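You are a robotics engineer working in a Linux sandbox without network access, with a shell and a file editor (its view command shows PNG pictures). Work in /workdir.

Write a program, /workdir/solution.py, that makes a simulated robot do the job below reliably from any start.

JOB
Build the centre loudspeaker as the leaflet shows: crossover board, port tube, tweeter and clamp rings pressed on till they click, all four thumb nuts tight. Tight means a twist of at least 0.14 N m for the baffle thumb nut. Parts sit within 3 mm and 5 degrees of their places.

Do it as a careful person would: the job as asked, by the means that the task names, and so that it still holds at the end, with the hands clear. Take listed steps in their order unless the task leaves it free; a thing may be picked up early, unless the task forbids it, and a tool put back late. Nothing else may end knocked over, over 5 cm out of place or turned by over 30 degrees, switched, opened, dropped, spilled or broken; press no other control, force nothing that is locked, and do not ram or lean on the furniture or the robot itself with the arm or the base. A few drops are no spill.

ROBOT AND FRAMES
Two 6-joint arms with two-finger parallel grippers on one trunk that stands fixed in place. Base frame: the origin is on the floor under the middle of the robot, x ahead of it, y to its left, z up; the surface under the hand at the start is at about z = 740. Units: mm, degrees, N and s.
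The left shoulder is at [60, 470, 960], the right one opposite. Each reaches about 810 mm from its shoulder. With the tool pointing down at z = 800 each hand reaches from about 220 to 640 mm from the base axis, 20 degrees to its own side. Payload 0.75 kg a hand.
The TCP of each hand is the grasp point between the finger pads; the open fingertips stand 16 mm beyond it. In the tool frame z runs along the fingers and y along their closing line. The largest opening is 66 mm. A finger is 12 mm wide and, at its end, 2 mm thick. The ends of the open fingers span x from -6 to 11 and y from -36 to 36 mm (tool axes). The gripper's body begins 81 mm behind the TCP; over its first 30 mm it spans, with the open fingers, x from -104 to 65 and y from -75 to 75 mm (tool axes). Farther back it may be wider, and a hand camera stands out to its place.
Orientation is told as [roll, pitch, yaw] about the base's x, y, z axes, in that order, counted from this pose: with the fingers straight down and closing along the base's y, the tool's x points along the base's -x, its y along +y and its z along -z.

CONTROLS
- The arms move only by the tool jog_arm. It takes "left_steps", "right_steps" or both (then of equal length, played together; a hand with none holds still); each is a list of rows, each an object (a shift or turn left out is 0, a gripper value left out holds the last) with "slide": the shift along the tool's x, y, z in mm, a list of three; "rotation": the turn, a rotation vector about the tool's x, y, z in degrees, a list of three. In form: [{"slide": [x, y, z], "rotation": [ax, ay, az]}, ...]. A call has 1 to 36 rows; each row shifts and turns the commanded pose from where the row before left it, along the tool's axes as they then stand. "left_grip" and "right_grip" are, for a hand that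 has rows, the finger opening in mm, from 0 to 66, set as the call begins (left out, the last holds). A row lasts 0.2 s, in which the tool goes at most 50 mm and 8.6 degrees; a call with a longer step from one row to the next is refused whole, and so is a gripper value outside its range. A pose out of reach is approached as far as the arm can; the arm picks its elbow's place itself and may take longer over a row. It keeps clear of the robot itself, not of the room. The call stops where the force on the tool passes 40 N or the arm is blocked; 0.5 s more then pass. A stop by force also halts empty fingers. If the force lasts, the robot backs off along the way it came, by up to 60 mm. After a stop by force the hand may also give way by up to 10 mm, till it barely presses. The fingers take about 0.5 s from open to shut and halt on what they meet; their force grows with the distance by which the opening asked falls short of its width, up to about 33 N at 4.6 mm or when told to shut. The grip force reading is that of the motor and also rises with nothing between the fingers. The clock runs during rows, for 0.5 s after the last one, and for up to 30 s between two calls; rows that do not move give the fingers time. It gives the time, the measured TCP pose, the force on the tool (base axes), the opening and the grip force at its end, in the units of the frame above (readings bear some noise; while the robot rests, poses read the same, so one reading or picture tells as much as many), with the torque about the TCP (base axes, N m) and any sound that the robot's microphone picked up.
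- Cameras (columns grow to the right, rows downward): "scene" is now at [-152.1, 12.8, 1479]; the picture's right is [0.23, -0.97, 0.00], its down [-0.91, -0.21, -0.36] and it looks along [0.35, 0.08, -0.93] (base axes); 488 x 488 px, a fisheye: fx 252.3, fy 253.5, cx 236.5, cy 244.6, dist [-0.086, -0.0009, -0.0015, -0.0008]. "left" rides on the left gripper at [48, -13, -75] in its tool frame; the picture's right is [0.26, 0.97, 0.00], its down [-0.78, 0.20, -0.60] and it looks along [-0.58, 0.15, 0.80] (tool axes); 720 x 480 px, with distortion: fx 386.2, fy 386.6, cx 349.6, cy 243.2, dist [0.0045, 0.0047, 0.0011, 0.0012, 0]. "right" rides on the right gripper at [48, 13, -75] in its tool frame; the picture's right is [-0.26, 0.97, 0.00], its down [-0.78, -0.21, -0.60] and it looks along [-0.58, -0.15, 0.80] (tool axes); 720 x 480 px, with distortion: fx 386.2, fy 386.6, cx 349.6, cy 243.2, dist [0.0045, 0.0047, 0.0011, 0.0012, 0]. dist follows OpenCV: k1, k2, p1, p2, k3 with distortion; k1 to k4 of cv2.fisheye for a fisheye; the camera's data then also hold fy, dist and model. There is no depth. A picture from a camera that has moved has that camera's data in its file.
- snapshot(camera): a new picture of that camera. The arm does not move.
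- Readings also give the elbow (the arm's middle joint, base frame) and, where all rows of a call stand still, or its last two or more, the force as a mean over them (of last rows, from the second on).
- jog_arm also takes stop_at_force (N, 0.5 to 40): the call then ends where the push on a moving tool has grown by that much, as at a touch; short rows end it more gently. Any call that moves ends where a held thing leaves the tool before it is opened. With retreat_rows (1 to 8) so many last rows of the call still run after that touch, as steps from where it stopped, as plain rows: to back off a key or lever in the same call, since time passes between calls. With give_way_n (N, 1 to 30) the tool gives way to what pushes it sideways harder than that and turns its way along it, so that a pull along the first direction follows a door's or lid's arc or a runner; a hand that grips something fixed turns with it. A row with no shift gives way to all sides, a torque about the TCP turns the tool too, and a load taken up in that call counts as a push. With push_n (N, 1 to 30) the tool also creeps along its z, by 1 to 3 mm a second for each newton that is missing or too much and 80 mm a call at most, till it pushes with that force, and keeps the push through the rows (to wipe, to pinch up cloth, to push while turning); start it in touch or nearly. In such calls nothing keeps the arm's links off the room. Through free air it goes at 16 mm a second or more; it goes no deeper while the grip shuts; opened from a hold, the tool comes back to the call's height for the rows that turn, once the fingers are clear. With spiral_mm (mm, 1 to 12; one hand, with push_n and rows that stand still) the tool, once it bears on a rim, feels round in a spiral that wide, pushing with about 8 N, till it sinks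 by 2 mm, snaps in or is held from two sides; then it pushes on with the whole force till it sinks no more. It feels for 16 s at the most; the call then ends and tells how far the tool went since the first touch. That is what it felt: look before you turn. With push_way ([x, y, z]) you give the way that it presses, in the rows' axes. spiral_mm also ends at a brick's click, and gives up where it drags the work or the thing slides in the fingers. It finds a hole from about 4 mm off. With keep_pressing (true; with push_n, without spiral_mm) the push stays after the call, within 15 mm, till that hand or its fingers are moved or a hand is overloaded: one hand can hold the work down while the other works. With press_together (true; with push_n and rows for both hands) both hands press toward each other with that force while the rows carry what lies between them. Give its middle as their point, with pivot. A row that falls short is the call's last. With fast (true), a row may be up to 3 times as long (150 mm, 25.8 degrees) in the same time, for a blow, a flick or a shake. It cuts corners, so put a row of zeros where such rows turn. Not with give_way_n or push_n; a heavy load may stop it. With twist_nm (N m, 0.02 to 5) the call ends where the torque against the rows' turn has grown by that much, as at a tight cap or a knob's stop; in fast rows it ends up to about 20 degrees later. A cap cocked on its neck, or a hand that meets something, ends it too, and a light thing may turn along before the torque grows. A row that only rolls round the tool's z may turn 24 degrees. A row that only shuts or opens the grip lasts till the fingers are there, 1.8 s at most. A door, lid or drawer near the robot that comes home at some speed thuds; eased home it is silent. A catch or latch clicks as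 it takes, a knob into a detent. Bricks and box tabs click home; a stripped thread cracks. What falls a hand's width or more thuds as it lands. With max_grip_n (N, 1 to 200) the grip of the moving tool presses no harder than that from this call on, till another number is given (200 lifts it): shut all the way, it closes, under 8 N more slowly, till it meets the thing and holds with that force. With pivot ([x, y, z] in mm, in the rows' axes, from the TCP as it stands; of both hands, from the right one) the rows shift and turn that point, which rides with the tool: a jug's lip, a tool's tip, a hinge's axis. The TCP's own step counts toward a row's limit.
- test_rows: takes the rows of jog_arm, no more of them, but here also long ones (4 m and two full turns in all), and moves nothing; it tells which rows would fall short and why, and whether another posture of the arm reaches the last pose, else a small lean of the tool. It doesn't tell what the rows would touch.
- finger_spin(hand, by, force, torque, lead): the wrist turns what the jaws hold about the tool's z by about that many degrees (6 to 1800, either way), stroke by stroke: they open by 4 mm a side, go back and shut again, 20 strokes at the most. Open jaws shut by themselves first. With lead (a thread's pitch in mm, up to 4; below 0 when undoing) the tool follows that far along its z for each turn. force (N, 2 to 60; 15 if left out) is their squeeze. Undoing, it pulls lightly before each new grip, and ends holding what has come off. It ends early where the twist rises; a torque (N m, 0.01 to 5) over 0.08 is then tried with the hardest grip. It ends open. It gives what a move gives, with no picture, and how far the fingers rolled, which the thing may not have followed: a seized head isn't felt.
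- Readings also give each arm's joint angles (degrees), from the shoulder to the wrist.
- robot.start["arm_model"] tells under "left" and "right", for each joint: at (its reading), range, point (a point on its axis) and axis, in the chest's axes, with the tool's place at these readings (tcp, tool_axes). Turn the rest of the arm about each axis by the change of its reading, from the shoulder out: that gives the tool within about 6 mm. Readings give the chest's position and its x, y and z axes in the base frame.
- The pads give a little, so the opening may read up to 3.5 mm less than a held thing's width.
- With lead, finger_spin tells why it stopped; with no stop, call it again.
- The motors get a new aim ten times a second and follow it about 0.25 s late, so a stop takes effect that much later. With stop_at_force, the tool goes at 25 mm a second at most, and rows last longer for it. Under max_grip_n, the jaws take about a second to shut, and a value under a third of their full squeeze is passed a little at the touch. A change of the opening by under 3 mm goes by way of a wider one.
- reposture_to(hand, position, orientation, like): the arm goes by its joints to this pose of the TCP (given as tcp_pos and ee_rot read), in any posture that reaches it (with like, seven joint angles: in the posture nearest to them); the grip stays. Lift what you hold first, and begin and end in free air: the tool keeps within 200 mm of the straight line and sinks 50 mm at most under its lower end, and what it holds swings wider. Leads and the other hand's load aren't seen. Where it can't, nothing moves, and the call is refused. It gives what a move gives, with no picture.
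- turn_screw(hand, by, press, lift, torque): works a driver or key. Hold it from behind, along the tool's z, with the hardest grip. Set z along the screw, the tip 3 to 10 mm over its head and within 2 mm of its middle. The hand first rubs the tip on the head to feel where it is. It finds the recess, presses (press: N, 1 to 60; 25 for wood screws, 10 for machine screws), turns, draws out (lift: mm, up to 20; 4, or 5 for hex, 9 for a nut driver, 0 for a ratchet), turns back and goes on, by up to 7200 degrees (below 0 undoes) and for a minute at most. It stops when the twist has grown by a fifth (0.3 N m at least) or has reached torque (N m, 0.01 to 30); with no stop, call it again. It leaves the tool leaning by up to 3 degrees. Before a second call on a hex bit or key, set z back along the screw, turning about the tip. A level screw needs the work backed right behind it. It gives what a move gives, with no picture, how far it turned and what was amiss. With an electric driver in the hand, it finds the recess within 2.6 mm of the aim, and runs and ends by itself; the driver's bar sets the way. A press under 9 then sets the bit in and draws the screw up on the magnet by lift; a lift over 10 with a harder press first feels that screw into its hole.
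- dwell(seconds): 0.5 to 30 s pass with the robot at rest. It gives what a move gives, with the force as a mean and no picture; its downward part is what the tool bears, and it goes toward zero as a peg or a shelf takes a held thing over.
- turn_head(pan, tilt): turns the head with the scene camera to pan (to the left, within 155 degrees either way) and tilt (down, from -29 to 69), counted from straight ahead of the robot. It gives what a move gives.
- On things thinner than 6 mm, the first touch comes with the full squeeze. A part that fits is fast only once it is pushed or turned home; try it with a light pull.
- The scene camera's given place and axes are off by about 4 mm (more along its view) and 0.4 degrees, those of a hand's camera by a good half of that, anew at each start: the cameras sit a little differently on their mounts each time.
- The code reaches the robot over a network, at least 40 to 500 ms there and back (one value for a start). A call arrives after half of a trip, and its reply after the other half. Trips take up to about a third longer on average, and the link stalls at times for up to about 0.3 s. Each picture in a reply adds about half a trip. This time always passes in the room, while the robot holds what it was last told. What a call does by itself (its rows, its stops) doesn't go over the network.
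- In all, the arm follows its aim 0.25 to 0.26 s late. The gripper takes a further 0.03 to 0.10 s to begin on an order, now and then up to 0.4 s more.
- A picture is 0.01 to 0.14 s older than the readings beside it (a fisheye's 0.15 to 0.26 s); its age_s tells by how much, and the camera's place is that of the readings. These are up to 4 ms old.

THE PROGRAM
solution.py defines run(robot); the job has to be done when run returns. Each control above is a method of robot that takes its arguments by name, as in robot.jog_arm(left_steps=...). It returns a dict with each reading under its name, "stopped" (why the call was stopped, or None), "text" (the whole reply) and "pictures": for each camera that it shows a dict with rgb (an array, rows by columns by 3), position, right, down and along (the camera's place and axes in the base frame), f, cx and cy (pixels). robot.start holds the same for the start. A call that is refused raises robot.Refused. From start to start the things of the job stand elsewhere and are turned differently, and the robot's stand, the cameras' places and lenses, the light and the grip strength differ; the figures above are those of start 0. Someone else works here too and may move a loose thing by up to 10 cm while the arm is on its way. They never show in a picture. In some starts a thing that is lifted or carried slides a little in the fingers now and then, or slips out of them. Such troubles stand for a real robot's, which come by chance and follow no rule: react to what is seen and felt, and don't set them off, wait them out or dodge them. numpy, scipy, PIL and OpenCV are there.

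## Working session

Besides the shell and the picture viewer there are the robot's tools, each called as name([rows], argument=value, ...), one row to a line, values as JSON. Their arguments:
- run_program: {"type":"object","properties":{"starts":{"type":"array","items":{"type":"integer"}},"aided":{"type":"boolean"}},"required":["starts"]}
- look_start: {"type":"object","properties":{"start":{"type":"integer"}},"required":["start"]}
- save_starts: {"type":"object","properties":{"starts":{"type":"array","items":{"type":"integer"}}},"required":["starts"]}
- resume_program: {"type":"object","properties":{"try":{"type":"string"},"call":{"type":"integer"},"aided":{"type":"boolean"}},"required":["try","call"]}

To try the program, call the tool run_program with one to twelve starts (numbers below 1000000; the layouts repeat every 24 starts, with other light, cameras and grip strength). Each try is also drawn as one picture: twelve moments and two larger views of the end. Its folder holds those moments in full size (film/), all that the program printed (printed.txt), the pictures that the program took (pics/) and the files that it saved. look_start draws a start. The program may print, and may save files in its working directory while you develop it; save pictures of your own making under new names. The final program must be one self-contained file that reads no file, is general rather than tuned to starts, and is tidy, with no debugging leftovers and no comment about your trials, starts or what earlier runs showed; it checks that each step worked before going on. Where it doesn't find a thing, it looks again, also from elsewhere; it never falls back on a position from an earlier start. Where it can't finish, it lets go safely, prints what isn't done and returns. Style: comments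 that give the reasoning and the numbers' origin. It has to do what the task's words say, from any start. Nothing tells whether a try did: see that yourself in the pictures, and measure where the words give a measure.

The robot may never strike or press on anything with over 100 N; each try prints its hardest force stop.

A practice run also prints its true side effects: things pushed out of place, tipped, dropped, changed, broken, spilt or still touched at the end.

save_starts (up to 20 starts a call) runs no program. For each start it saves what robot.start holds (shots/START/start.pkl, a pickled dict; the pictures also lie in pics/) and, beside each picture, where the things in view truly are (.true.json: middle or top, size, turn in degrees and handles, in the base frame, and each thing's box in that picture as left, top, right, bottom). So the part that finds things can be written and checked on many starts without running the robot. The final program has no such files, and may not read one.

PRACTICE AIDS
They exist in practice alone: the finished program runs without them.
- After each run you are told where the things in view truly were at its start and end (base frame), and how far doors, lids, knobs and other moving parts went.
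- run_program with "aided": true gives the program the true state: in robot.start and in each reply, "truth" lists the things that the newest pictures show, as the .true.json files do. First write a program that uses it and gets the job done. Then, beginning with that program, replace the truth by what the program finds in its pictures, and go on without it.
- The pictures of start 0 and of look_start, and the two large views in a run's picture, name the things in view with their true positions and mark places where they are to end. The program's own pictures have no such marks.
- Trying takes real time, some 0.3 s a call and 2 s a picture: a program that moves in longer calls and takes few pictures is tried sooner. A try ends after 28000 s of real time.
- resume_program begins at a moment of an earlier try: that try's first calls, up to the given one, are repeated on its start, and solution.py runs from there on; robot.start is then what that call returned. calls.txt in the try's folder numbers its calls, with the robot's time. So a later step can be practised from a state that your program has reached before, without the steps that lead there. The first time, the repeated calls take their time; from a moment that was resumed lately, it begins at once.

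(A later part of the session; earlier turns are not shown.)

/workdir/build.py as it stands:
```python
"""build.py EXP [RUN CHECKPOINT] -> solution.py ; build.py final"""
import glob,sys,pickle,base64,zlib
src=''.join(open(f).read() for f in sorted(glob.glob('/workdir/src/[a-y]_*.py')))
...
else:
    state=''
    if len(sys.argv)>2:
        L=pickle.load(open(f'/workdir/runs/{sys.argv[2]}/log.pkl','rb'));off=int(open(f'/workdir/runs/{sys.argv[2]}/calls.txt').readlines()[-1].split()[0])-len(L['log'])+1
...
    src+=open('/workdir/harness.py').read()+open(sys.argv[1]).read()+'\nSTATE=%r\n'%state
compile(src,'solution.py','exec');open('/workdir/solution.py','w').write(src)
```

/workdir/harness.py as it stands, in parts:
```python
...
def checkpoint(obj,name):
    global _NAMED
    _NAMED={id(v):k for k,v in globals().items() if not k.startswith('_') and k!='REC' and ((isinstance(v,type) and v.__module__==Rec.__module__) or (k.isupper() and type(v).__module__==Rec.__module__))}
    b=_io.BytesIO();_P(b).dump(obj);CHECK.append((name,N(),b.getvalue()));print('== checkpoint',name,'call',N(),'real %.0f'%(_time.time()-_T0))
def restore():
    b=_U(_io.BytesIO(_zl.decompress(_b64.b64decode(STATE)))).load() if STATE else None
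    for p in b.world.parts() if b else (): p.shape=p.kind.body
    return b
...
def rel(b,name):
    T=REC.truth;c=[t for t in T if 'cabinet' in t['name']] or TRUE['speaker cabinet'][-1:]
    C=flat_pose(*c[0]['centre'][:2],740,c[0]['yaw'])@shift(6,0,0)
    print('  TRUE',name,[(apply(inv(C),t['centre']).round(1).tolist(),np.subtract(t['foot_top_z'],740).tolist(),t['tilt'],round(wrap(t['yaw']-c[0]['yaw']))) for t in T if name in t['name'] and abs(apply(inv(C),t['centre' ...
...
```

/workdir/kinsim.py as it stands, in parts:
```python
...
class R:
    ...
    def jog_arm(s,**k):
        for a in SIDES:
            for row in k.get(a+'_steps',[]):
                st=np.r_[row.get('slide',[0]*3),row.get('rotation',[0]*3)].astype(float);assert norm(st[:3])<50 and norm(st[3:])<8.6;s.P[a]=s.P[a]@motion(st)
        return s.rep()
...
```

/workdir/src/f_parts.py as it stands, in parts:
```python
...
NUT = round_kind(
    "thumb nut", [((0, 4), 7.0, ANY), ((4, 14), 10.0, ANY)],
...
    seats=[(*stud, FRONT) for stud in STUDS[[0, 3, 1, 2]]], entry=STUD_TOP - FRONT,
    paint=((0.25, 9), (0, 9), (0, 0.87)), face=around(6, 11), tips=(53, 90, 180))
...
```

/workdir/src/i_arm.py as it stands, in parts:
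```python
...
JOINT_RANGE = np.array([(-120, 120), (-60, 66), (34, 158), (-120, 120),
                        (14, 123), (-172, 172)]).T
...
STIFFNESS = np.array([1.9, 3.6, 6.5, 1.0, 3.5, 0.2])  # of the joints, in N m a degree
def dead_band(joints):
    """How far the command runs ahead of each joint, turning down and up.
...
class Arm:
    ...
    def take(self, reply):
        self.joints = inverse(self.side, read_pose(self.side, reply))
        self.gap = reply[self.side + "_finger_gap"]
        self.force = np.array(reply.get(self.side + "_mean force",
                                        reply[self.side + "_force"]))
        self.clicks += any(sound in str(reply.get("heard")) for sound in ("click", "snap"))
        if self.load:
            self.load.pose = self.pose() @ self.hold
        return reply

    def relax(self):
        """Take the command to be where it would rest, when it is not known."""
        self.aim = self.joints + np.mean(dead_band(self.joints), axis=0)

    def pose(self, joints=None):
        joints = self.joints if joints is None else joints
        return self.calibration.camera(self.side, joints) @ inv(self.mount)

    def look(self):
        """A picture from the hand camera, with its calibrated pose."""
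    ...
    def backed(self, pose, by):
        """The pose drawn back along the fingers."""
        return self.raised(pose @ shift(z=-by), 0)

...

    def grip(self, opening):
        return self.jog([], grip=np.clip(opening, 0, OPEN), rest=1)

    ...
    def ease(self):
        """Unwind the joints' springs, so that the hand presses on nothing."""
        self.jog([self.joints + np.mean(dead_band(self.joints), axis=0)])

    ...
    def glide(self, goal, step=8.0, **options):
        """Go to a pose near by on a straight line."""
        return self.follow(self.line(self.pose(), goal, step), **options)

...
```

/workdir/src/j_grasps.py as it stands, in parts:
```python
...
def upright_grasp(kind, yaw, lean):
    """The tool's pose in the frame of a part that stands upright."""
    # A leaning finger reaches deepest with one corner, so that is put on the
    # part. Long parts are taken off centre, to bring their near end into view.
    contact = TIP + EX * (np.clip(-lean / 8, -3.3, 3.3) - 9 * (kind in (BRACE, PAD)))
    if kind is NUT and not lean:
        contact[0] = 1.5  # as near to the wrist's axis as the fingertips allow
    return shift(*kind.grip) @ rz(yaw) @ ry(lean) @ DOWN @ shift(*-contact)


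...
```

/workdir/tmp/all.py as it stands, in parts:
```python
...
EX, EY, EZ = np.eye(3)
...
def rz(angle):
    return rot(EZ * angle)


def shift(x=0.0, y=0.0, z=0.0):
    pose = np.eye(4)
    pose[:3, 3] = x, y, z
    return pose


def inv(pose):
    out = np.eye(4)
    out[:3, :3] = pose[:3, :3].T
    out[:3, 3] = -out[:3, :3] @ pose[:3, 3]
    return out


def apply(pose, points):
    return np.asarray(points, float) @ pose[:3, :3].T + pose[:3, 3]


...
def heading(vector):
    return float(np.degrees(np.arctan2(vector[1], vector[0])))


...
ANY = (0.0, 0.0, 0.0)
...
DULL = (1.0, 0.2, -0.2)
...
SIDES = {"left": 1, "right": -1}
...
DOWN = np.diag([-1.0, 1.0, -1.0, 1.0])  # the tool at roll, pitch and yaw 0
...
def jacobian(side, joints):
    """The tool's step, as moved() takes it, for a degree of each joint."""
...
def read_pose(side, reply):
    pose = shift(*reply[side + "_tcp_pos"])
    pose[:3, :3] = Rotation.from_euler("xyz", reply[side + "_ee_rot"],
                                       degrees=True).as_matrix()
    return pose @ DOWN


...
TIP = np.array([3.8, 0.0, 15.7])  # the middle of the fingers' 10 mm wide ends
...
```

```bash
cd /workdir; python3 - <<'EOF'
p='src/f_parts.py';s=open(p).read()
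s=s.replace('''[((0, 4), 7.0, ANY), ((4, 14), 10.0, ANY)],
    [(0, 3.8, DULL), (14, 3.8, DULL), (14, 9.8, ANY)], grip=(0, 0, 6),''','''[((0, 4.7), 7.0, ANY), ((4.7, 13.5), 10.0, ANY)],
    [(0, 3.8, DULL), (14, 3.8, DULL), (14, 9.5, ANY)], grip=(0, 0, 4.5),''')
open(p,'w').write(s)
p='src/j_grasps.py';s=open(p).read()
s=s.replace("contact[0] = 1.5 ","contact[0] = 1.0 ")
open(p,'w').write(s)
p='src/i_arm.py';s=open(p).read()
s=s.replace('''        self.clicks += any''','''        self.twist = -read_pose(self.side, reply)[:3, 2] @ reply[self.side + "_moment"]
        self.clicks += any''')
s=s.replace('''        self.force = np.array(reply.get(self.side + "_mean force",
                                        reply[self.side + "_force"]))''','''        self.force = np.array(reply[self.side + "_force"])''')
s=s.replace('''        """Take the command to be where it would rest, when it is not known."""
        self.aim = self.joints + np.mean(dead_band(self.joints), axis=0)
''','''        """Tell where the command is after a stop, from the joints' torques."""
        torques = -np.degrees(jacobian(self.side, self.joints)[:3].T @ self.force) / 1000
        down, up = dead_band(self.joints)
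        lead = (down + up) / 2
        for n in (1, 2):
            # Friction bears up to 2 N m; within it, play makes a joint softer.
            excess = torques[n] - 2.0
            lead[n] = up[n] + excess / STIFFNESS[n] / (1 if excess > 0 else 0.7)
        self.aim = self.joints + lead
''')
s=s.replace('''    def grip(self, opening):''','''    def roll(self, angle, step, grip, **options):
        """Set the fingers, then turn the wrist's last joint alone."""
        count = int(abs(angle) / step) + 1
        options[self.side + "_grip"] = float(grip)
        options[self.side + "_steps"] = [{}] * 4 + [{"rotation": [0, 0, angle / count]}] * count
        reply = self.take(self.robot.jog_arm(**options))
        self.aim[5] -= SIDES[self.side] * angle
        if reply["stopped"]:
            self.relax()
        return reply

    def roll_left(self, way=1):
        """How far the wrist can still roll, clockwise or the other way."""
        return JOINT_RANGE[1, 5] - 6 + way * SIDES[self.side] * self.joints[5]

    def grip(self, opening):''')
open(p,'w').write(s)
EOF
cat > exp6.py <<'EOF'
def body(robot):
    b=restore();arm=b.arms[0];arm.ease();arm.load=None;arm.grip(32);seat=NUT.seats[0];h=6
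    def show(t): r=robot.log[-1][2];print(t,apply(inv(b.cabinet.pose@seat)@arm.pose(),EZ*TIP[2]).round(1),'j5 %.1f/%.1f tw %.2f'%(arm.joints[5],arm.aim[5],arm.twist),arm.gap,r['left_gripper_force'],arm.force.round(),r['time'])
    def centred(z):
        P=arm.pose();return shift(*apply(b.cabinet.pose@seat,EZ*z))@rz(heading((P@DOWN)[:,0]))@DOWN@shift(z=-TIP[2])
    arm.glide(centred(16))
    for k in range(9):
        arm.roll(-arm.roll_left(-1),23,32);show('back')
        arm.glide(centred(h+5.5));arm.glide(centred(h+4.5));show('cent')
        r=arm.roll(arm.roll_left(),15,18.3,twist_nm=0.08);show('turn');h=max(h-.9,0)
        if k%2==0 or r['stopped']: arm.look();rel(b,'nut');print([t['yaw'] for t in robot.truth if 'cabinet' in t['name']])
        if k==3: checkpoint(b,'half')
        if r['stopped']: break
    checkpoint(b,'snug')
    arm.grip(32);arm.roll(-90,23,32);arm.glide(centred(4.5));arm.grip(0);show('grip')
    for k in range(10):
        arm.roll(3,3,0);show('tight')
        if arm.twist>.25: break
    arm.look();rel(b,'nut');print([t['yaw'] for t in robot.truth if 'cabinet' in t['name']])
    arm.grip(32);arm.glide(arm.backed(arm.pose(),40));checkpoint(b,'spun')
EOF
python3 build.py exp6.py 015_start8 onstud
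```

```text
call 402
```

resume_program(try="015_start8", call=402, aided=true)

```text
start 8: the program ran to its end; ended at 945 s after 52 calls; force stops 0; side effects: none; picture: runs/017_start8/film.png
truly, at the start (base frame, mm): speaker cabinet middle [450.0, 70.0, 788.0], turned -90.0 degrees; window brace middle [462.0, 330.0, 778.0], turned 0.0 degrees; front baffle middle [430.0, 470.0, 762.0], turned 0.0 degrees; felt pad middle [320.0, 330.0, 757.0], turned 0.0 degrees; felt pad middle [607.0, 148.0, 751.0], turned 126.0 degrees; woofer middle [342.0, 105.0, 761.0], turned -114.0 degrees; woofer middle [612.0, -223.0, 761.0], turned -48.0 degrees; crossover board middle [536.0, 370.0, 757.0], turned -95.0 degrees; tweeter middle [336.0, -262.0, 758.0], turned -176.0 degrees; port tube middle [410.0, -208.0, 773.0], turned -171.0 degrees; clamp ring middle [605.0, -136.0, 746.0], turned 86.0 degrees; clamp ring middle [396.0, -398.0, 746.0], turned -92.0 degrees; baffle thumb nut middle [472.0, -95.0, 750.0], turned -170.0 degrees; baffle thumb nut middle [528.0, -85.0, 747.0], turned 18.0 degrees; baffle thumb nut middle [520.0, -197.0, 753.0], turned -129.0 degrees; speaker driver tray middle [420.0, -240.0, 746.0], turned -90.0 degrees
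truly, at the end (base frame, mm): speaker cabinet middle [288.0, 57.0, 788.0], turned -90.0 degrees; window brace middle [289.0, 126.0, 781.0], turned 90.0 degrees; front baffle middle [289.0, 51.0, 820.0], turned -90.0 degrees; felt pad middle [290.0, 80.0, 763.0], turned 90.0 degrees; felt pad middle [607.0, 148.0, 751.0], turned 126.0 degrees; woofer middle [612.0, -223.0, 761.0], turned -48.0 degrees; crossover board middle [288.0, 21.0, 765.0], turned -90.0 degrees; tweeter middle [336.0, -262.0, 758.0], turned -176.0 degrees; port tube middle [410.0, -208.0, 773.0], turned -171.0 degrees; clamp ring middle [605.0, -136.0, 746.0], turned 86.0 degrees; clamp ring middle [396.0, -398.0, 746.0], turned -92.0 degrees; baffle thumb nut middle [245.0, 186.0, 831.0], turned 49.0 degrees; baffle thumb nut middle [520.0, -197.0, 753.0], turned -129.0 degrees; orange plug middle [300.0, -571.0, 746.0], turned -175.0 degrees; orange plug middle [340.0, -571.0, 746.0], turned -80.0 degrees; red plug middle [374.0, -571.0, 746.0], turned -6.0 degrees
```

```bash
cd /workdir; cat > last.sh <<'EOF'
d=$(ls -d /workdir/runs/* | tail -1); echo $d; cat $d/out.txt | sed 's/  */ /g; s/\[ /[/g; s/np.float64//g' | cut -c1-${1:-200}
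EOF
sh last.sh
```

```text
/workdir/runs/017_start8
back [4.1 0.1 19.2] j5 165.7/166.0 tw -0.04 32.6 0.0 [2. -4. -5.] 818.0
cent [1.7 0.2 11.6] j5 166.0/165.8 tw 0.05 32.6 0.1 [2. -3. 6.] 819.8
turn [1.1 -0.4 9.2] j5 -165.8/-166.3 tw -0.05 19.1 4.6 [2. -3. 6.] 827.8
 TRUE nut [([-133.0, -45.0, 96.0], [89.0, 103.0], 0, -145)]
[-90.0]
back [0.2 -2. 8.6] j5 165.0/166.0 tw 0.06 32.1 0.0 [-1. 1. 3.] 833.4
cent [0.3 0.4 10.9] j5 164.5/164.8 tw 0.01 32.1 0.0 [8. -10. -3.] 835.0
turn [0.7 0.2 11.7] j5 -165.0/-165.6 tw -0.03 19.3 2.7 [2. -3. 0.] 841.6
back [0.6 -1.2 12.2] j5 164.9/165.4 tw 0.01 32.7 0.1 [2. -4. -5.] 846.0
cent [-0.1 -0.4 8.5] j5 164.5/164.4 tw -0.02 32.7 0.0 [1. -2. 4.] 847.7
turn [-0.4 0.7 7.5] j5 -165.3/-166.1 tw 0.08 19.7 3.8 [-1. 0. 5.] 856.3
 TRUE nut [([-134.0, -45.0, 94.0], [87.0, 101.0], 0, -77)]
[-90.0]
back [-1.4 0.5 7.3] j5 164.6/165.2 tw 0.07 31.8 0.0 [-1. 2. 2.] 861.9
cent [-0.5 -0.7 9. ] j5 165.2/165.2 tw -0.06 31.8 0.1 [1. -1. -7.] 863.5
turn [0.1 1.4 10.3] j5 -165.5/-166.0 tw 0.08 19.1 4.0 [3. -3. -1.] 873.1
== checkpoint half call 21 real 46
back [1.7 1.8 11.4] j5 164.9/165.5 tw 0.06 32.1 0.1 [3. -2. -5.] 877.7
cent [1. 0.7 6.6] j5 164.8/164.8 tw -0.02 32.1 0.1 [3. -3. 5.] 879.3
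turn [0.6 -0.2 5.3] j5 -165.3/-166.0 tw 0.03 19.0 2.4 [2. -1. 4.] 887.5
 TRUE nut [([-134.0, -44.0, 93.0], [86.0, 100.0], 0, 5)]
[-90.0]
back [0.7 -1.7 5.1] j5 164.7/165.4 tw 0.06 32.3 0.1 [1. -2. 4.] 893.1
cent [-0.4 0.2 6.7] j5 164.4/164.7 tw -0.06 32.3 0.1 [0. 2. 5.] 894.7
turn [0. 0.2 5.1] j5 -165.1/-165.7 tw -0.01 19.5 3.4 [-4. 7. 2.] 903.9
back [0.5 -0.8 4.8] j5 165.1/165.4 tw -0.05 32.3 0.0 [1. -1. 3.] 909.4
cent [0.2 -1. 5.2] j5 165.4/165.2 tw 0.05 32.3 0.0 [-2. 0. 4.] 911.0
 [34] jog_arm stopped=stopped in row 26 (left hand): the held thing left the tool; the commanded pose is now the measured one heard=None
turn [-0.5 3.3 3.8] j5 -143.1/-143.1 tw -0.07 18.4 0.0 [0. -2. 2.] 918.5
 TRUE nut [([-134.8, -42.8, 91.0], [84.0, 98.0], 0, 153)]
[-89.0]
== checkpoint snug call 35 real 91
grip [-0.5 -0.4 3.9] j5 -51.4/-51.9 tw 0.02 18.6 25.1 [-4. 7. 3.] 923.9
tight [-0.6 -0.5 3.7] j5 -53.5/-54.9 tw 0.16 18.6 25.0 [-4. 7. 0.] 925.6
tight [-0.6 -0.5 3.8] j5 -57.2/-57.9 tw 0.06 18.6 24.9 [-6. 10. -0.] 927.5
tight [-0.6 -0.4 3.7] j5 -59.5/-60.9 tw 0.11 18.6 25.2 [0. 2. 3.] 929.3
tight [-0.5 -0.5 3.7] j5 -62.5/-63.9 tw 0.18 18.6 24.9 [-1. 3. 6.] 931.1
tight [-0.4 -0.7 3.6] j5 -65.5/-66.9 tw 0.15 19.0 25.6 [-2. 3. 4.] 932.9
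tight [-0. -1. 3.7] j5 -68.4/-69.9 tw 0.15 19.1 25.1 [-1. 4. 2.] 934.7
tight [0.3 -1.4 3.7] j5 -71.8/-72.9 tw 0.17 19.1 25.2 [-4. 5. 0.] 936.5
tight [0.4 -1.5 3.7] j5 -75.4/-75.9 tw 0.10 18.9 25.5 [-3. 2. 3.] 938.3
tight [0.2 -0.8 3.7] j5 -78.2/-78.9 tw 0.04 18.9 24.9 [-2. 2. 4.] 940.1
tight [0.4 -1.1 3.7] j5 -81.0/-81.9 tw 0.13 18.9 24.8 [-0. 2. 4.] 941.9
 TRUE nut [([-135.0, -43.0, 91.0], [84.0, 98.0], 0, 139)]
[-90.0]
== checkpoint spun call 52 real 113
END calls 52 MB 95 real 113 cpu 1
```

```bash
cd /workdir && ls && wc -l src/* && cat build.py && cat harness.py && cat last.sh
```

```text
base0.py
build.py
dev.py
exp1.py
exp2.py
exp3.py
exp4.py
exp5.py
exp6.py
harness.py
kinsim.py
last.sh
montage.py
pics
replay.py
runs
shots
show.py
showlog.py
solution.py
src
start0
t1.py
t10.py
t11.py
t12.py
t13.py
t14.py
t15.py
t16.py
t16b.py
t17.py
t18.py
t19.py
t2.py
t20.py
t21.py
t22.py
t23.py
t23b.py
t24.py
t25.py
t26.py
t27.py
t28.py
t29.py
t3.py
t30.py
t31.py
t32.py
t33.py
t34.py
t35.py
t36.py
t37.py
t4.py
t5.py
t6.py
t7.py
t8.py
t9.py
tmp
   135 src/a_geometry.py
   164 src/b_shapes.py
    74 src/c_kinematics.py
   298 src/d_view.py
    62 src/e_gripper.py
   230 src/f_parts.py
    86 src/g_calibration.py
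   161 src/h_world.py
   307 src/i_arm.py
    65 src/j_grasps.py
   221 src/k_bench.py
   143 src/l_handling.py
   179 src/m_cabinet.py
    86 src/n_job.py
  2211 total
"""build.py EXP [RUN CHECKPOINT] -> solution.py ; build.py final"""
import glob,sys,pickle,base64,zlib
src=''.join(open(f).read() for f in sorted(glob.glob('/workdir/src/[a-y]_*.py')))
if sys.argv[1]=='final': src=''.join(l for l in (src+open('/workdir/src/z_run.py').read()).splitlines(True) if '#DBG' not in l)
else:
    state=''
    if len(sys.argv)>2:
        L=pickle.load(open(f'/workdir/runs/{sys.argv[2]}/log.pkl','rb'));off=int(open(f'/workdir/runs/{sys.argv[2]}/calls.txt').readlines()[-1].split()[0])-len(L['log'])+1
        c=[c for c in L['check'] if sys.argv[3] in (c[0],str(c[1]))][0]
        state=base64.b64encode(zlib.compress(c[2])).decode();print('call',c[1]+off)
    src+=open('/workdir/harness.py').read()+open(sys.argv[1]).read()+'\nSTATE=%r\n'%state
compile(src,'solution.py','exec');open('/workdir/solution.py','w').write(src)
# ---- development harness (not part of the final program) ----
import pickle as _pk, io as _io, sys as _sys, time as _time, traceback as _tb, contextlib as _cl, base64 as _b64, zlib as _zl, os as _os
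np.set_printoptions(suppress=True,linewidth=200,precision=2)
class Rec:
    def __init__(s,robot):
        s._r=robot;s.start=robot.start;s.Refused=robot.Refused;s.log=[('start',{},s._slim(robot.start))];s.truth=[];s._t(robot.start)
    def _slim(s,r):
        r=dict(r);r['pictures']={k:{**p,'rgb':None} for k,p in r.get('pictures',{}).items()};return r
    def _t(s,r):
        if r.get('truth'): s.truth=r['truth']
    def __getattr__(s,n):
        f=getattr(s._r,n)
        def call(**kw):
            try: r=f(**kw)
            except s.Refused as e: s.log.append((n,kw,{'refused':str(e)}));print('REFUSED',e);raise
            s.log.append((n,kw,s._slim(r)));s._t(r)
            if r.get('stopped') or r.get('heard'): print('  [%d] %s stopped=%s heard=%s'%(len(s.log)-1,n,str(r.get('stopped'))[:110],r.get('heard')))
            return r
        return call
def N(): return len(REC.log)-1
_BLANK=np.zeros((480,720,3),np.uint8)
class _P(_pk.Pickler):
    def persistent_id(s,o):
        if isinstance(o,Rec): return 'ROBOT'
        if isinstance(o,np.ndarray) and o.ndim==3 and o.size>5e5: return '_BLANK'
        return _NAMED.get(id(o))
class _U(_pk.Unpickler):
    def persistent_load(s,k): return REC if k=='ROBOT' else globals()[k]
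def checkpoint(obj,name):
    global _NAMED
    _NAMED={id(v):k for k,v in globals().items() if not k.startswith('_') and k!='REC' and ((isinstance(v,type) and v.__module__==Rec.__module__) or (k.isupper() and type(v).__module__==Rec.__module__))}
    b=_io.BytesIO();_P(b).dump(obj);CHECK.append((name,N(),b.getvalue()));print('== checkpoint',name,'call',N(),'real %.0f'%(_time.time()-_T0))
def restore():
    b=_U(_io.BytesIO(_zl.decompress(_b64.b64decode(STATE)))).load() if STATE else None
    for p in b.world.parts() if b else (): p.shape=p.kind.body
    return b
CHECK=[];FITS=[]
def _spy(name):
    f=getattr(View,name);depth=_spy.depth
    def g(s,shape,*a,**k):
        depth[0]+=1
        try: r=f(s,shape,*a,**k)
        finally: depth[0]-=1
        if not depth[0] and hasattr(s,'_n'):
            px=s.project(apply(r.pose,s.visible(shape,r.pose,k.get('cover',a[2] if len(a)>2 and name!='scan' else ()))[:,:3]));FITS.append((s._n,px[s.sees(px)].astype(np.float16),r.share,r.count,r.pose))
        return r
    setattr(View,name,g)
_spy.depth=[0]
for _n in ('fit','locate','scan'): _spy(_n)
_vi=View.__init__
def _vinit(s,*a,**k): _vi(s,*a,**k);s._n=N()
View.__init__=_vinit
LOOKS=[];_al=Arm.look
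def _look(s):
    v=_al(s);LOOKS.append(dict(n=N(),camera=v.camera,mount=s.mount,gap=s.gap,side=s.side));return v
Arm.look=_look
def run(robot):
    global REC,_T0
    cv2.setNumThreads(1)
    REC=Rec(robot);_T0=_time.time();fake=getattr(robot,'fake',0)==1
    try:
        with (_cl.nullcontext() if fake else _cl.redirect_stdout(open('out.txt','w',buffering=1))):
            try: body(REC)
            except Exception: print(_tb.format_exc())
            import resource;print('END calls',N(),'MB',resource.getrusage(0).ru_maxrss//1024,'real %.0f cpu %.0f'%(_time.time()-_T0,_time.process_time()))
    finally:
        if not fake: _pk.dump(dict(log=REC.log,check=CHECK,fits=FITS,looks=LOOKS,moves=MOVES),open('log.pkl','wb'))
TRUE={}
def _t(s,r):
    if r.get('truth'):
        s.truth=r['truth']
        for t in r['truth']:
            if 'centre' in t:
                L=TRUE.setdefault(t['name'],[]);L[:]=[o for o in L if norm(np.subtract(o['centre'],t['centre']))>8]+[t]
Rec._t=_t
def report(b):
    for p in b.world.parts():
        T=[t for n,L in TRUE.items() if p.name in n and (p.kind is not BAFFLE or 'front' in n) for t in L]
        t=min(T,key=lambda t:norm(t['centre']-p.middle),default=None)
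        print('  %-16s'%p.name,p.middle.round(),'tilt %.0f'%tilt_of(p.pose),t and ('err',(p.middle-t['centre']).round(1),t['tilt'],p.kind.period and round(wrap(heading(p.pose[:,0])-t['yaw'],p.kind.period),1)))
def rel(b,name):
    T=REC.truth;c=[t for t in T if 'cabinet' in t['name']] or TRUE['speaker cabinet'][-1:]
    C=flat_pose(*c[0]['centre'][:2],740,c[0]['yaw'])@shift(6,0,0)
    print('  TRUE',name,[(apply(inv(C),t['centre']).round(1).tolist(),np.subtract(t['foot_top_z'],740).tolist(),t['tilt'],round(wrap(t['yaw']-c[0]['yaw']))) for t in T if name in t['name'] and abs(apply(inv(C),t['centre'])[1])<60 and abs(apply(inv(C),t['centre'])[0])<150])
MOVES=[];_af=Arm.follow;_aj=Arm.jog
def _jog(s,aims,*a,**k):
    s._sent=aims[-1].copy() if len(aims) else None;return _aj(s,aims,*a,**k)
def _follow(s,path,*a,**k):
    m=dict(side=s.side,q0=s.joints.copy(),a0=s.aim.copy(),goal=path[-1].copy(),rows=len(path),k=k,load=s.load and s.load.name);r=_af(s,path,*a,**k)
    m.update(n=N(),sent=s._sent,q=s.joints.copy(),f=r[s.side+'_force'],m=r[s.side+'_moment']);MOVES.append(m);return r
Arm.follow=_follow;Arm.jog=_jog
d=$(ls -d /workdir/runs/* | tail -1); echo $d; cat $d/out.txt | sed 's/  */ /g; s/\[ /[/g; s/np.float64//g' | cut -c1-${1:-200}
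```

```bash
cd /workdir && cat src/a_geometry.py src/b_shapes.py src/c_kinematics.py
```

```text
import collections
import copy
import functools
import itertools

import cv2
import numpy as np
from scipy.spatial.transform import Rotation

# ----------------------------------------------------------------------------
# Geometry. Poses are 4 x 4 matrices; lengths are mm and angles degrees.
# ----------------------------------------------------------------------------

EX, EY, EZ = np.eye(3)


def rot(vector):
    """Pose that turns by a rotation vector."""
    pose = np.eye(4)
    pose[:3, :3] = cv2.Rodrigues(np.radians(np.asarray(vector, float)))[0]
    return pose


def rx(angle):
    return rot(EX * angle)


def ry(angle):
    return rot(EY * angle)


def rz(angle):
    return rot(EZ * angle)


def shift(x=0.0, y=0.0, z=0.0):
    pose = np.eye(4)
    pose[:3, 3] = x, y, z
    return pose


def inv(pose):
    out = np.eye(4)
    out[:3, :3] = pose[:3, :3].T
    out[:3, 3] = -out[:3, :3] @ pose[:3, 3]
    return out


def apply(pose, points):
    return np.asarray(points, float) @ pose[:3, :3].T + pose[:3, 3]


def norm(vectors):
    return np.linalg.norm(vectors, axis=-1)


def unit(vectors):
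    vectors = np.asarray(vectors, float)
    return vectors / np.maximum(norm(vectors), 1e-9)[..., None]


def wrap(angle, period=360.0):
    return (angle + period / 2) % period - period / 2


def heading(vector):
    return float(np.degrees(np.arctan2(vector[1], vector[0])))


def turn_of(pose):
    return Rotation.from_matrix(pose[:3, :3]).as_rotvec(degrees=True)


def tilt_of(pose):
    """Angle between the pose's z axis and the z axis of its parent frame."""
    return float(np.degrees(np.arccos(np.clip(pose[2, 2], -1, 1))))


def swing(start, end):
    """The smallest rotation vector that takes one direction into another."""
    axis = np.cross(unit(start), unit(end))
    angle = np.degrees(np.arctan2(norm(axis), unit(start) @ unit(end)))
    return unit(axis) * angle


def motion(step, about=(0, 0, 0)):
    """Pose of a six-vector: a shift, and a turn about a point."""
    pose = rot(step[3:6])
    about = np.asarray(about, float)
    pose[:3, 3] = about + step[:3] - pose[:3, :3] @ about
    return pose


def moved(pose, step):
    """The pose shifted, and turned about its own origin, in parent axes."""
    return motion(np.asarray(step, float), pose[:3, 3]) @ pose


def difference(goal, pose):
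    """The six-vector for which moved(pose, step) is goal."""
    return np.r_[goal[:3, 3] - pose[:3, 3], turn_of(goal @ inv(pose))]


def flat_pose(x, y, z, yaw=0.0):
    return shift(x, y, z) @ rz(yaw)


def levelled(pose, z=None):
    """The pose with its tilt taken out, and put at height z if given."""
    return flat_pose(*pose[:2, 3], pose[2, 3] if z is None else z,
                     heading(pose[:, 0]))


def lever(offset):
    """Maps a six-vector about one point to one about a point at offset."""
    out = np.eye(6)
    out[:3, 3:] = np.radians(np.cross(np.eye(3), offset).T)
    return out


def both_axes(pose):
    """The pose's rotation, for six-vectors."""
    return np.kron(np.eye(2), pose[:3, :3])


def grid(*axes):
    """All combinations of the given values, one to a row."""
    return np.array(list(itertools.product(*axes)), float)


def span(low, high, step):
    """Evenly spaced values from low to high, at most step apart."""
    return np.linspace(low, high, int(np.ceil(abs(high - low) / step)) + 1)


# ----------------------------------------------------------------------------
# Shapes: the edges by which a thing is known, and the solids that hide them.
# ----------------------------------------------------------------------------

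# How the colour changes across an edge, going away from the face that it
# bounds, as weights on red, green and blue. ANY takes a change of any kind.
ANY = (0.0, 0.0, 0.0)
DARK = (0.34, 0.33, 0.33)
LIGHT = (-0.34, -0.33, -0.33)
PALE = (0.0, -0.2, -0.8)
GREY = (0.9, 0.0, -0.8)
GREEN = (1.0, -0.2, 0.0)
YELLOW = (-0.5, -0.5, 0.0)
DULL = (1.0, 0.2, -0.2)


class Shape:
    """Edge samples and convex solids of a thing, in its own frame.

    A sample holds a point, its tangent, the outward direction, a colour, and
    whether it is a square corner that only shows as part of the silhouette.
    """

    def __init__(self, step=3.0):
        self.step = step
        self.samples = np.zeros((0, 13))
        self.boxes = []
        self.cones = []
        self.flanks = []

    @staticmethod
    def _rows(points, tangent, outward, colour, corner):
        parts = [np.broadcast_to(np.asarray(part, float), points.shape)
                 for part in (points, tangent, outward, colour)]
        return np.column_stack(parts + [np.full(len(points), float(corner))])

    def _line_rows(self, start, end, outward, colour, step=None, corner=False):
        start, way = np.array(start, float), np.subtract(end, start)
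        count = max(1, int(norm(way) / (step or self.step) + 0.37))
        along = (np.arange(count)[:, None] + 1) / (count + 1)
        return self._rows(start + along * way, unit(way), outward, colour, corner)

    def line(self, start, end, outward, colour=ANY, step=None, corner=False):
        self.samples = np.vstack([self.samples, self._line_rows(
            start, end, outward, colour, step, corner)])

    def circle(self, centre, radius, colour=ANY, step=None, facing=0):
        """A level circle round a disc of that colour.

        facing is 1 or -1 for the silhouette of a solid's top or bottom.
        """
        count = max(12, int(2 * np.pi * radius / (step or self.step)))
        angle = np.arange(count) * 2 * np.pi / count
        out = np.c_[np.cos(angle), np.sin(angle), np.zeros(count)]
        self.samples = np.vstack([self.samples, self._rows(
            centre + radius * out, np.cross(EZ, out), out + facing * EZ, colour,
            facing != 0)])

    def rectangle(self, xs, ys, z, colour=ANY, step=None):
        for x, y, sign in zip(sorted(xs), sorted(ys), (-1, 1)):
            self.line((x, ys[0], z), (x, ys[1], z), sign * EX, colour, step)
            self.line((xs[0], y, z), (xs[1], y, z), sign * EY, colour, step)

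    def box(self, xs, ys, zs, colour=None, step=None):
        """A solid box; with a colour, its silhouette is made of edges."""
        box = np.sort([xs, ys, zs], axis=1).T.astype(float)
        self.boxes.append(box)
        if colour is None:
            return
        middle, half = box.mean(0), (box[1] - box[0]) / 2
        for out in grid(*[(-1, 0, 1)] * 3):
            if np.count_nonzero(out) == 2:
                self.line(middle + half * (out - (out == 0)),
                          middle + half * (out + (out == 0)),
                          out, colour, step, corner=True)

    def cone(self, centre, zs, radii, colour=None):
        """An upright round solid; with a colour, its flanks are edges too."""
        cone = np.array(centre, float), zs, np.broadcast_to(radii, 2)
        self.cones.append(cone)
        if colour is not None:
            self.flanks.append((cone, colour))

    def drum(self, zs, radii, colour=ANY, centre=(0, 0)):
        """A round solid whose whole silhouette is made of edges."""
        self.cone(centre, zs, radii, colour)
        for z, radius, facing in zip(zs, np.broadcast_to(radii, 2), (-1, 1)):
            self.circle((*centre, z), radius, colour, facing=facing)

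    def distance(self, points):
        """How far each point is from the nearest solid; below 0 inside one."""
        nearest = np.full(len(points), np.inf)
        excesses = [np.maximum(low - points, points - high)
                    for low, high in self.boxes]
        for centre, zs, radii in self.cones:
            z = points[:, 2]
            excesses.append(np.c_[
                norm(points[:, :2] - centre) - np.interp(z, zs, radii),
                np.maximum(zs[0] - z, z - zs[1])])
        for excess in excesses:
            nearest = np.minimum(nearest, norm(np.maximum(excess, 0))
                                 + np.minimum(excess.max(1), 0))
        return nearest

    def bounds(self):
        """The lowest and the highest corner of a box round the solids."""
        corners = np.vstack(self.boxes + [
            [np.r_[centre - max(radii), zs[0]], np.r_[centre + max(radii), zs[1]]]
            for centre, zs, radii in self.cones])
        return corners.min(0), corners.max(0)

    def hides(self, points, eye, grow=-0.25):
        """Which points lie behind the solids, grown by a margin."""
        way = eye - points
        way[np.abs(way) < 1e-6] = 1e-6

        def behind(low, high):
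            near, far = (low - grow - points) / way, (high + grow - points) / way
            return (np.maximum(np.minimum(near, far).max(1), 0)
                    < np.minimum(np.maximum(near, far).min(1), 1))

        hidden = np.zeros(len(points), bool)
        if not (self.boxes or self.cones) or not behind(*self.bounds).any():
            return hidden
        for box in self.boxes:
            hidden |= behind(*box)
        level = (way[:, :2] ** 2).sum(1)
        for centre, zs, radii in self.cones:
            # A cone counts as three cylinders that lie inside it.
            cuts = np.linspace(0, 1, 2 if radii[0] == radii[1] else 4)
            offset = points[:, :2] - centre
            nearest = -(offset * way[:, :2]).sum(1) / level
            for part in zip(cuts, cuts[1:]):
                low, high = np.interp(part, (0, 1), zs)
                ends = np.sort(np.clip(
                    (np.array([[low - grow], [high + grow]]) - points[:, 2])
                    / way[:, 2], 0, 1), axis=0)
                closest = offset + np.clip(nearest, *ends)[:, None] * way[:, :2]
                radius = np.interp(part, (0, 1), radii).min() + grow
                hidden |= (ends[0] < ends[1]) & (norm(closest) < radius)
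        return hidden

    def edges(self, eye):
        """The edge samples that can be seen from a point."""
        point, tangent, outward = np.split(self.samples[:, :9], 3, axis=1)
        grazed = (np.abs((outward * (eye - point)).sum(1))
                  < np.abs((np.cross(tangent, outward) * (eye - point)).sum(1)))
        rows = [self.samples[grazed | (self.samples[:, 12] == 0)]]
        for (centre, zs, radii), colour in self.flanks:
            to_eye = eye[:2] - centre
            slope = (radii[1] - radii[0]) / (zs[1] - zs[0])
            cosine = (radii[0] + slope * (eye[2] - zs[0])) / norm(to_eye)
            if abs(cosine) < 0.98:
                for sign in (-1, 1):
                    out = rz(heading(to_eye)
                             + sign * np.degrees(np.arccos(cosine)))[:3, 0]
                    rows.append(self._line_rows(
                        *(np.r_[centre, z] + r * out for z, r in zip(zs, radii)),
                        out, colour, min(self.step, 2.0)))
        rows = np.vstack(rows)
        return rows[~self.hides(rows[:, :3], eye)]


# ----------------------------------------------------------------------------
# The arm's joints. The link lengths are those of robot.start["arm_model"].
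# ----------------------------------------------------------------------------

SIDES = {"left": 1, "right": -1}
UPPER_ARM = float(np.hypot(300.0, 59.5))
ELBOW_KINK = float(np.degrees(np.arctan2(59.5, 300.0)))
FOREARM = 300.0
HAND = 199.8
DOWN = np.diag([-1.0, 1.0, -1.0, 1.0])  # the tool at roll, pitch and yaw 0


def shoulder(side):
    return np.array([60.0, 470.0 * SIDES[side], 960.0])


def distances(points):
    """How far points are from each shoulder, seen from above."""
    return np.array([norm((points - shoulder(side))[..., :2]) for side in SIDES])


def joint_axes(side):
    roll = -SIDES[side] * EZ
    return np.array([roll, EY, EY, roll, EY, roll])


def links(side, joints, errors=None):
    """The frames of the six joints and the tool; errors displace the joints."""
    offsets = (shoulder(side), (0, 0, 0), (59.5, 0, 300.0), (0, 0, 0),
               (0, 0, FOREARM), (0, 0, 0))
    frames, frame = [], np.eye(4)
    for n, axis in enumerate(joint_axes(side)):
        frame = frame @ shift(*offsets[n])
        if errors is not None:
            frame = frame @ motion(errors[n])
        frames.append(frame)
        frame = frame @ rot(axis * joints[n])
    return frames + [frame @ shift(z=HAND)]


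def forward(side, joints):
    return links(side, joints)[-1]


def inverse(side, pose):
    """The joints for a tool pose, elbow up; stretched if it is out of reach."""
    wrist = pose[:3, 3] - HAND * pose[:3, 2] - shoulder(side)
    bend = np.arccos(np.clip((wrist @ wrist - UPPER_ARM ** 2 - FOREARM ** 2)
                             / (2 * UPPER_ARM * FOREARM), -1, 1))
    lean = np.arctan2(norm(wrist[:2]), wrist[2]) - np.arctan2(
        FOREARM * np.sin(bend), UPPER_ARM + FOREARM * np.cos(bend))
    bend, lean, sign = np.degrees(bend), np.degrees(lean), -SIDES[side]
    rest = inv(rz(heading(wrist)) @ ry(lean + bend)) @ pose
    return np.array([sign * heading(wrist), lean - ELBOW_KINK, bend + ELBOW_KINK,
                     sign * heading(rest[:, 2]), tilt_of(rest),
                     sign * heading((-rest[2, 0], rest[2, 1]))])


def jacobian(side, joints):
    """The tool's step, as moved() takes it, for a degree of each joint."""
    *frames, tool = links(side, joints)
    frames = np.array(frames)
    axes = np.einsum("nab,nb->na", frames[:, :3, :3], joint_axes(side))
    arms = tool[:3, 3] - frames[:, :3, 3]
    return np.vstack([np.radians(np.cross(axes, arms)).T, axes.T])


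def read_pose(side, reply):
    pose = shift(*reply[side + "_tcp_pos"])
    pose[:3, :3] = Rotation.from_euler("xyz", reply[side + "_ee_rot"],
                                       degrees=True).as_matrix()
    return pose @ DOWN
```

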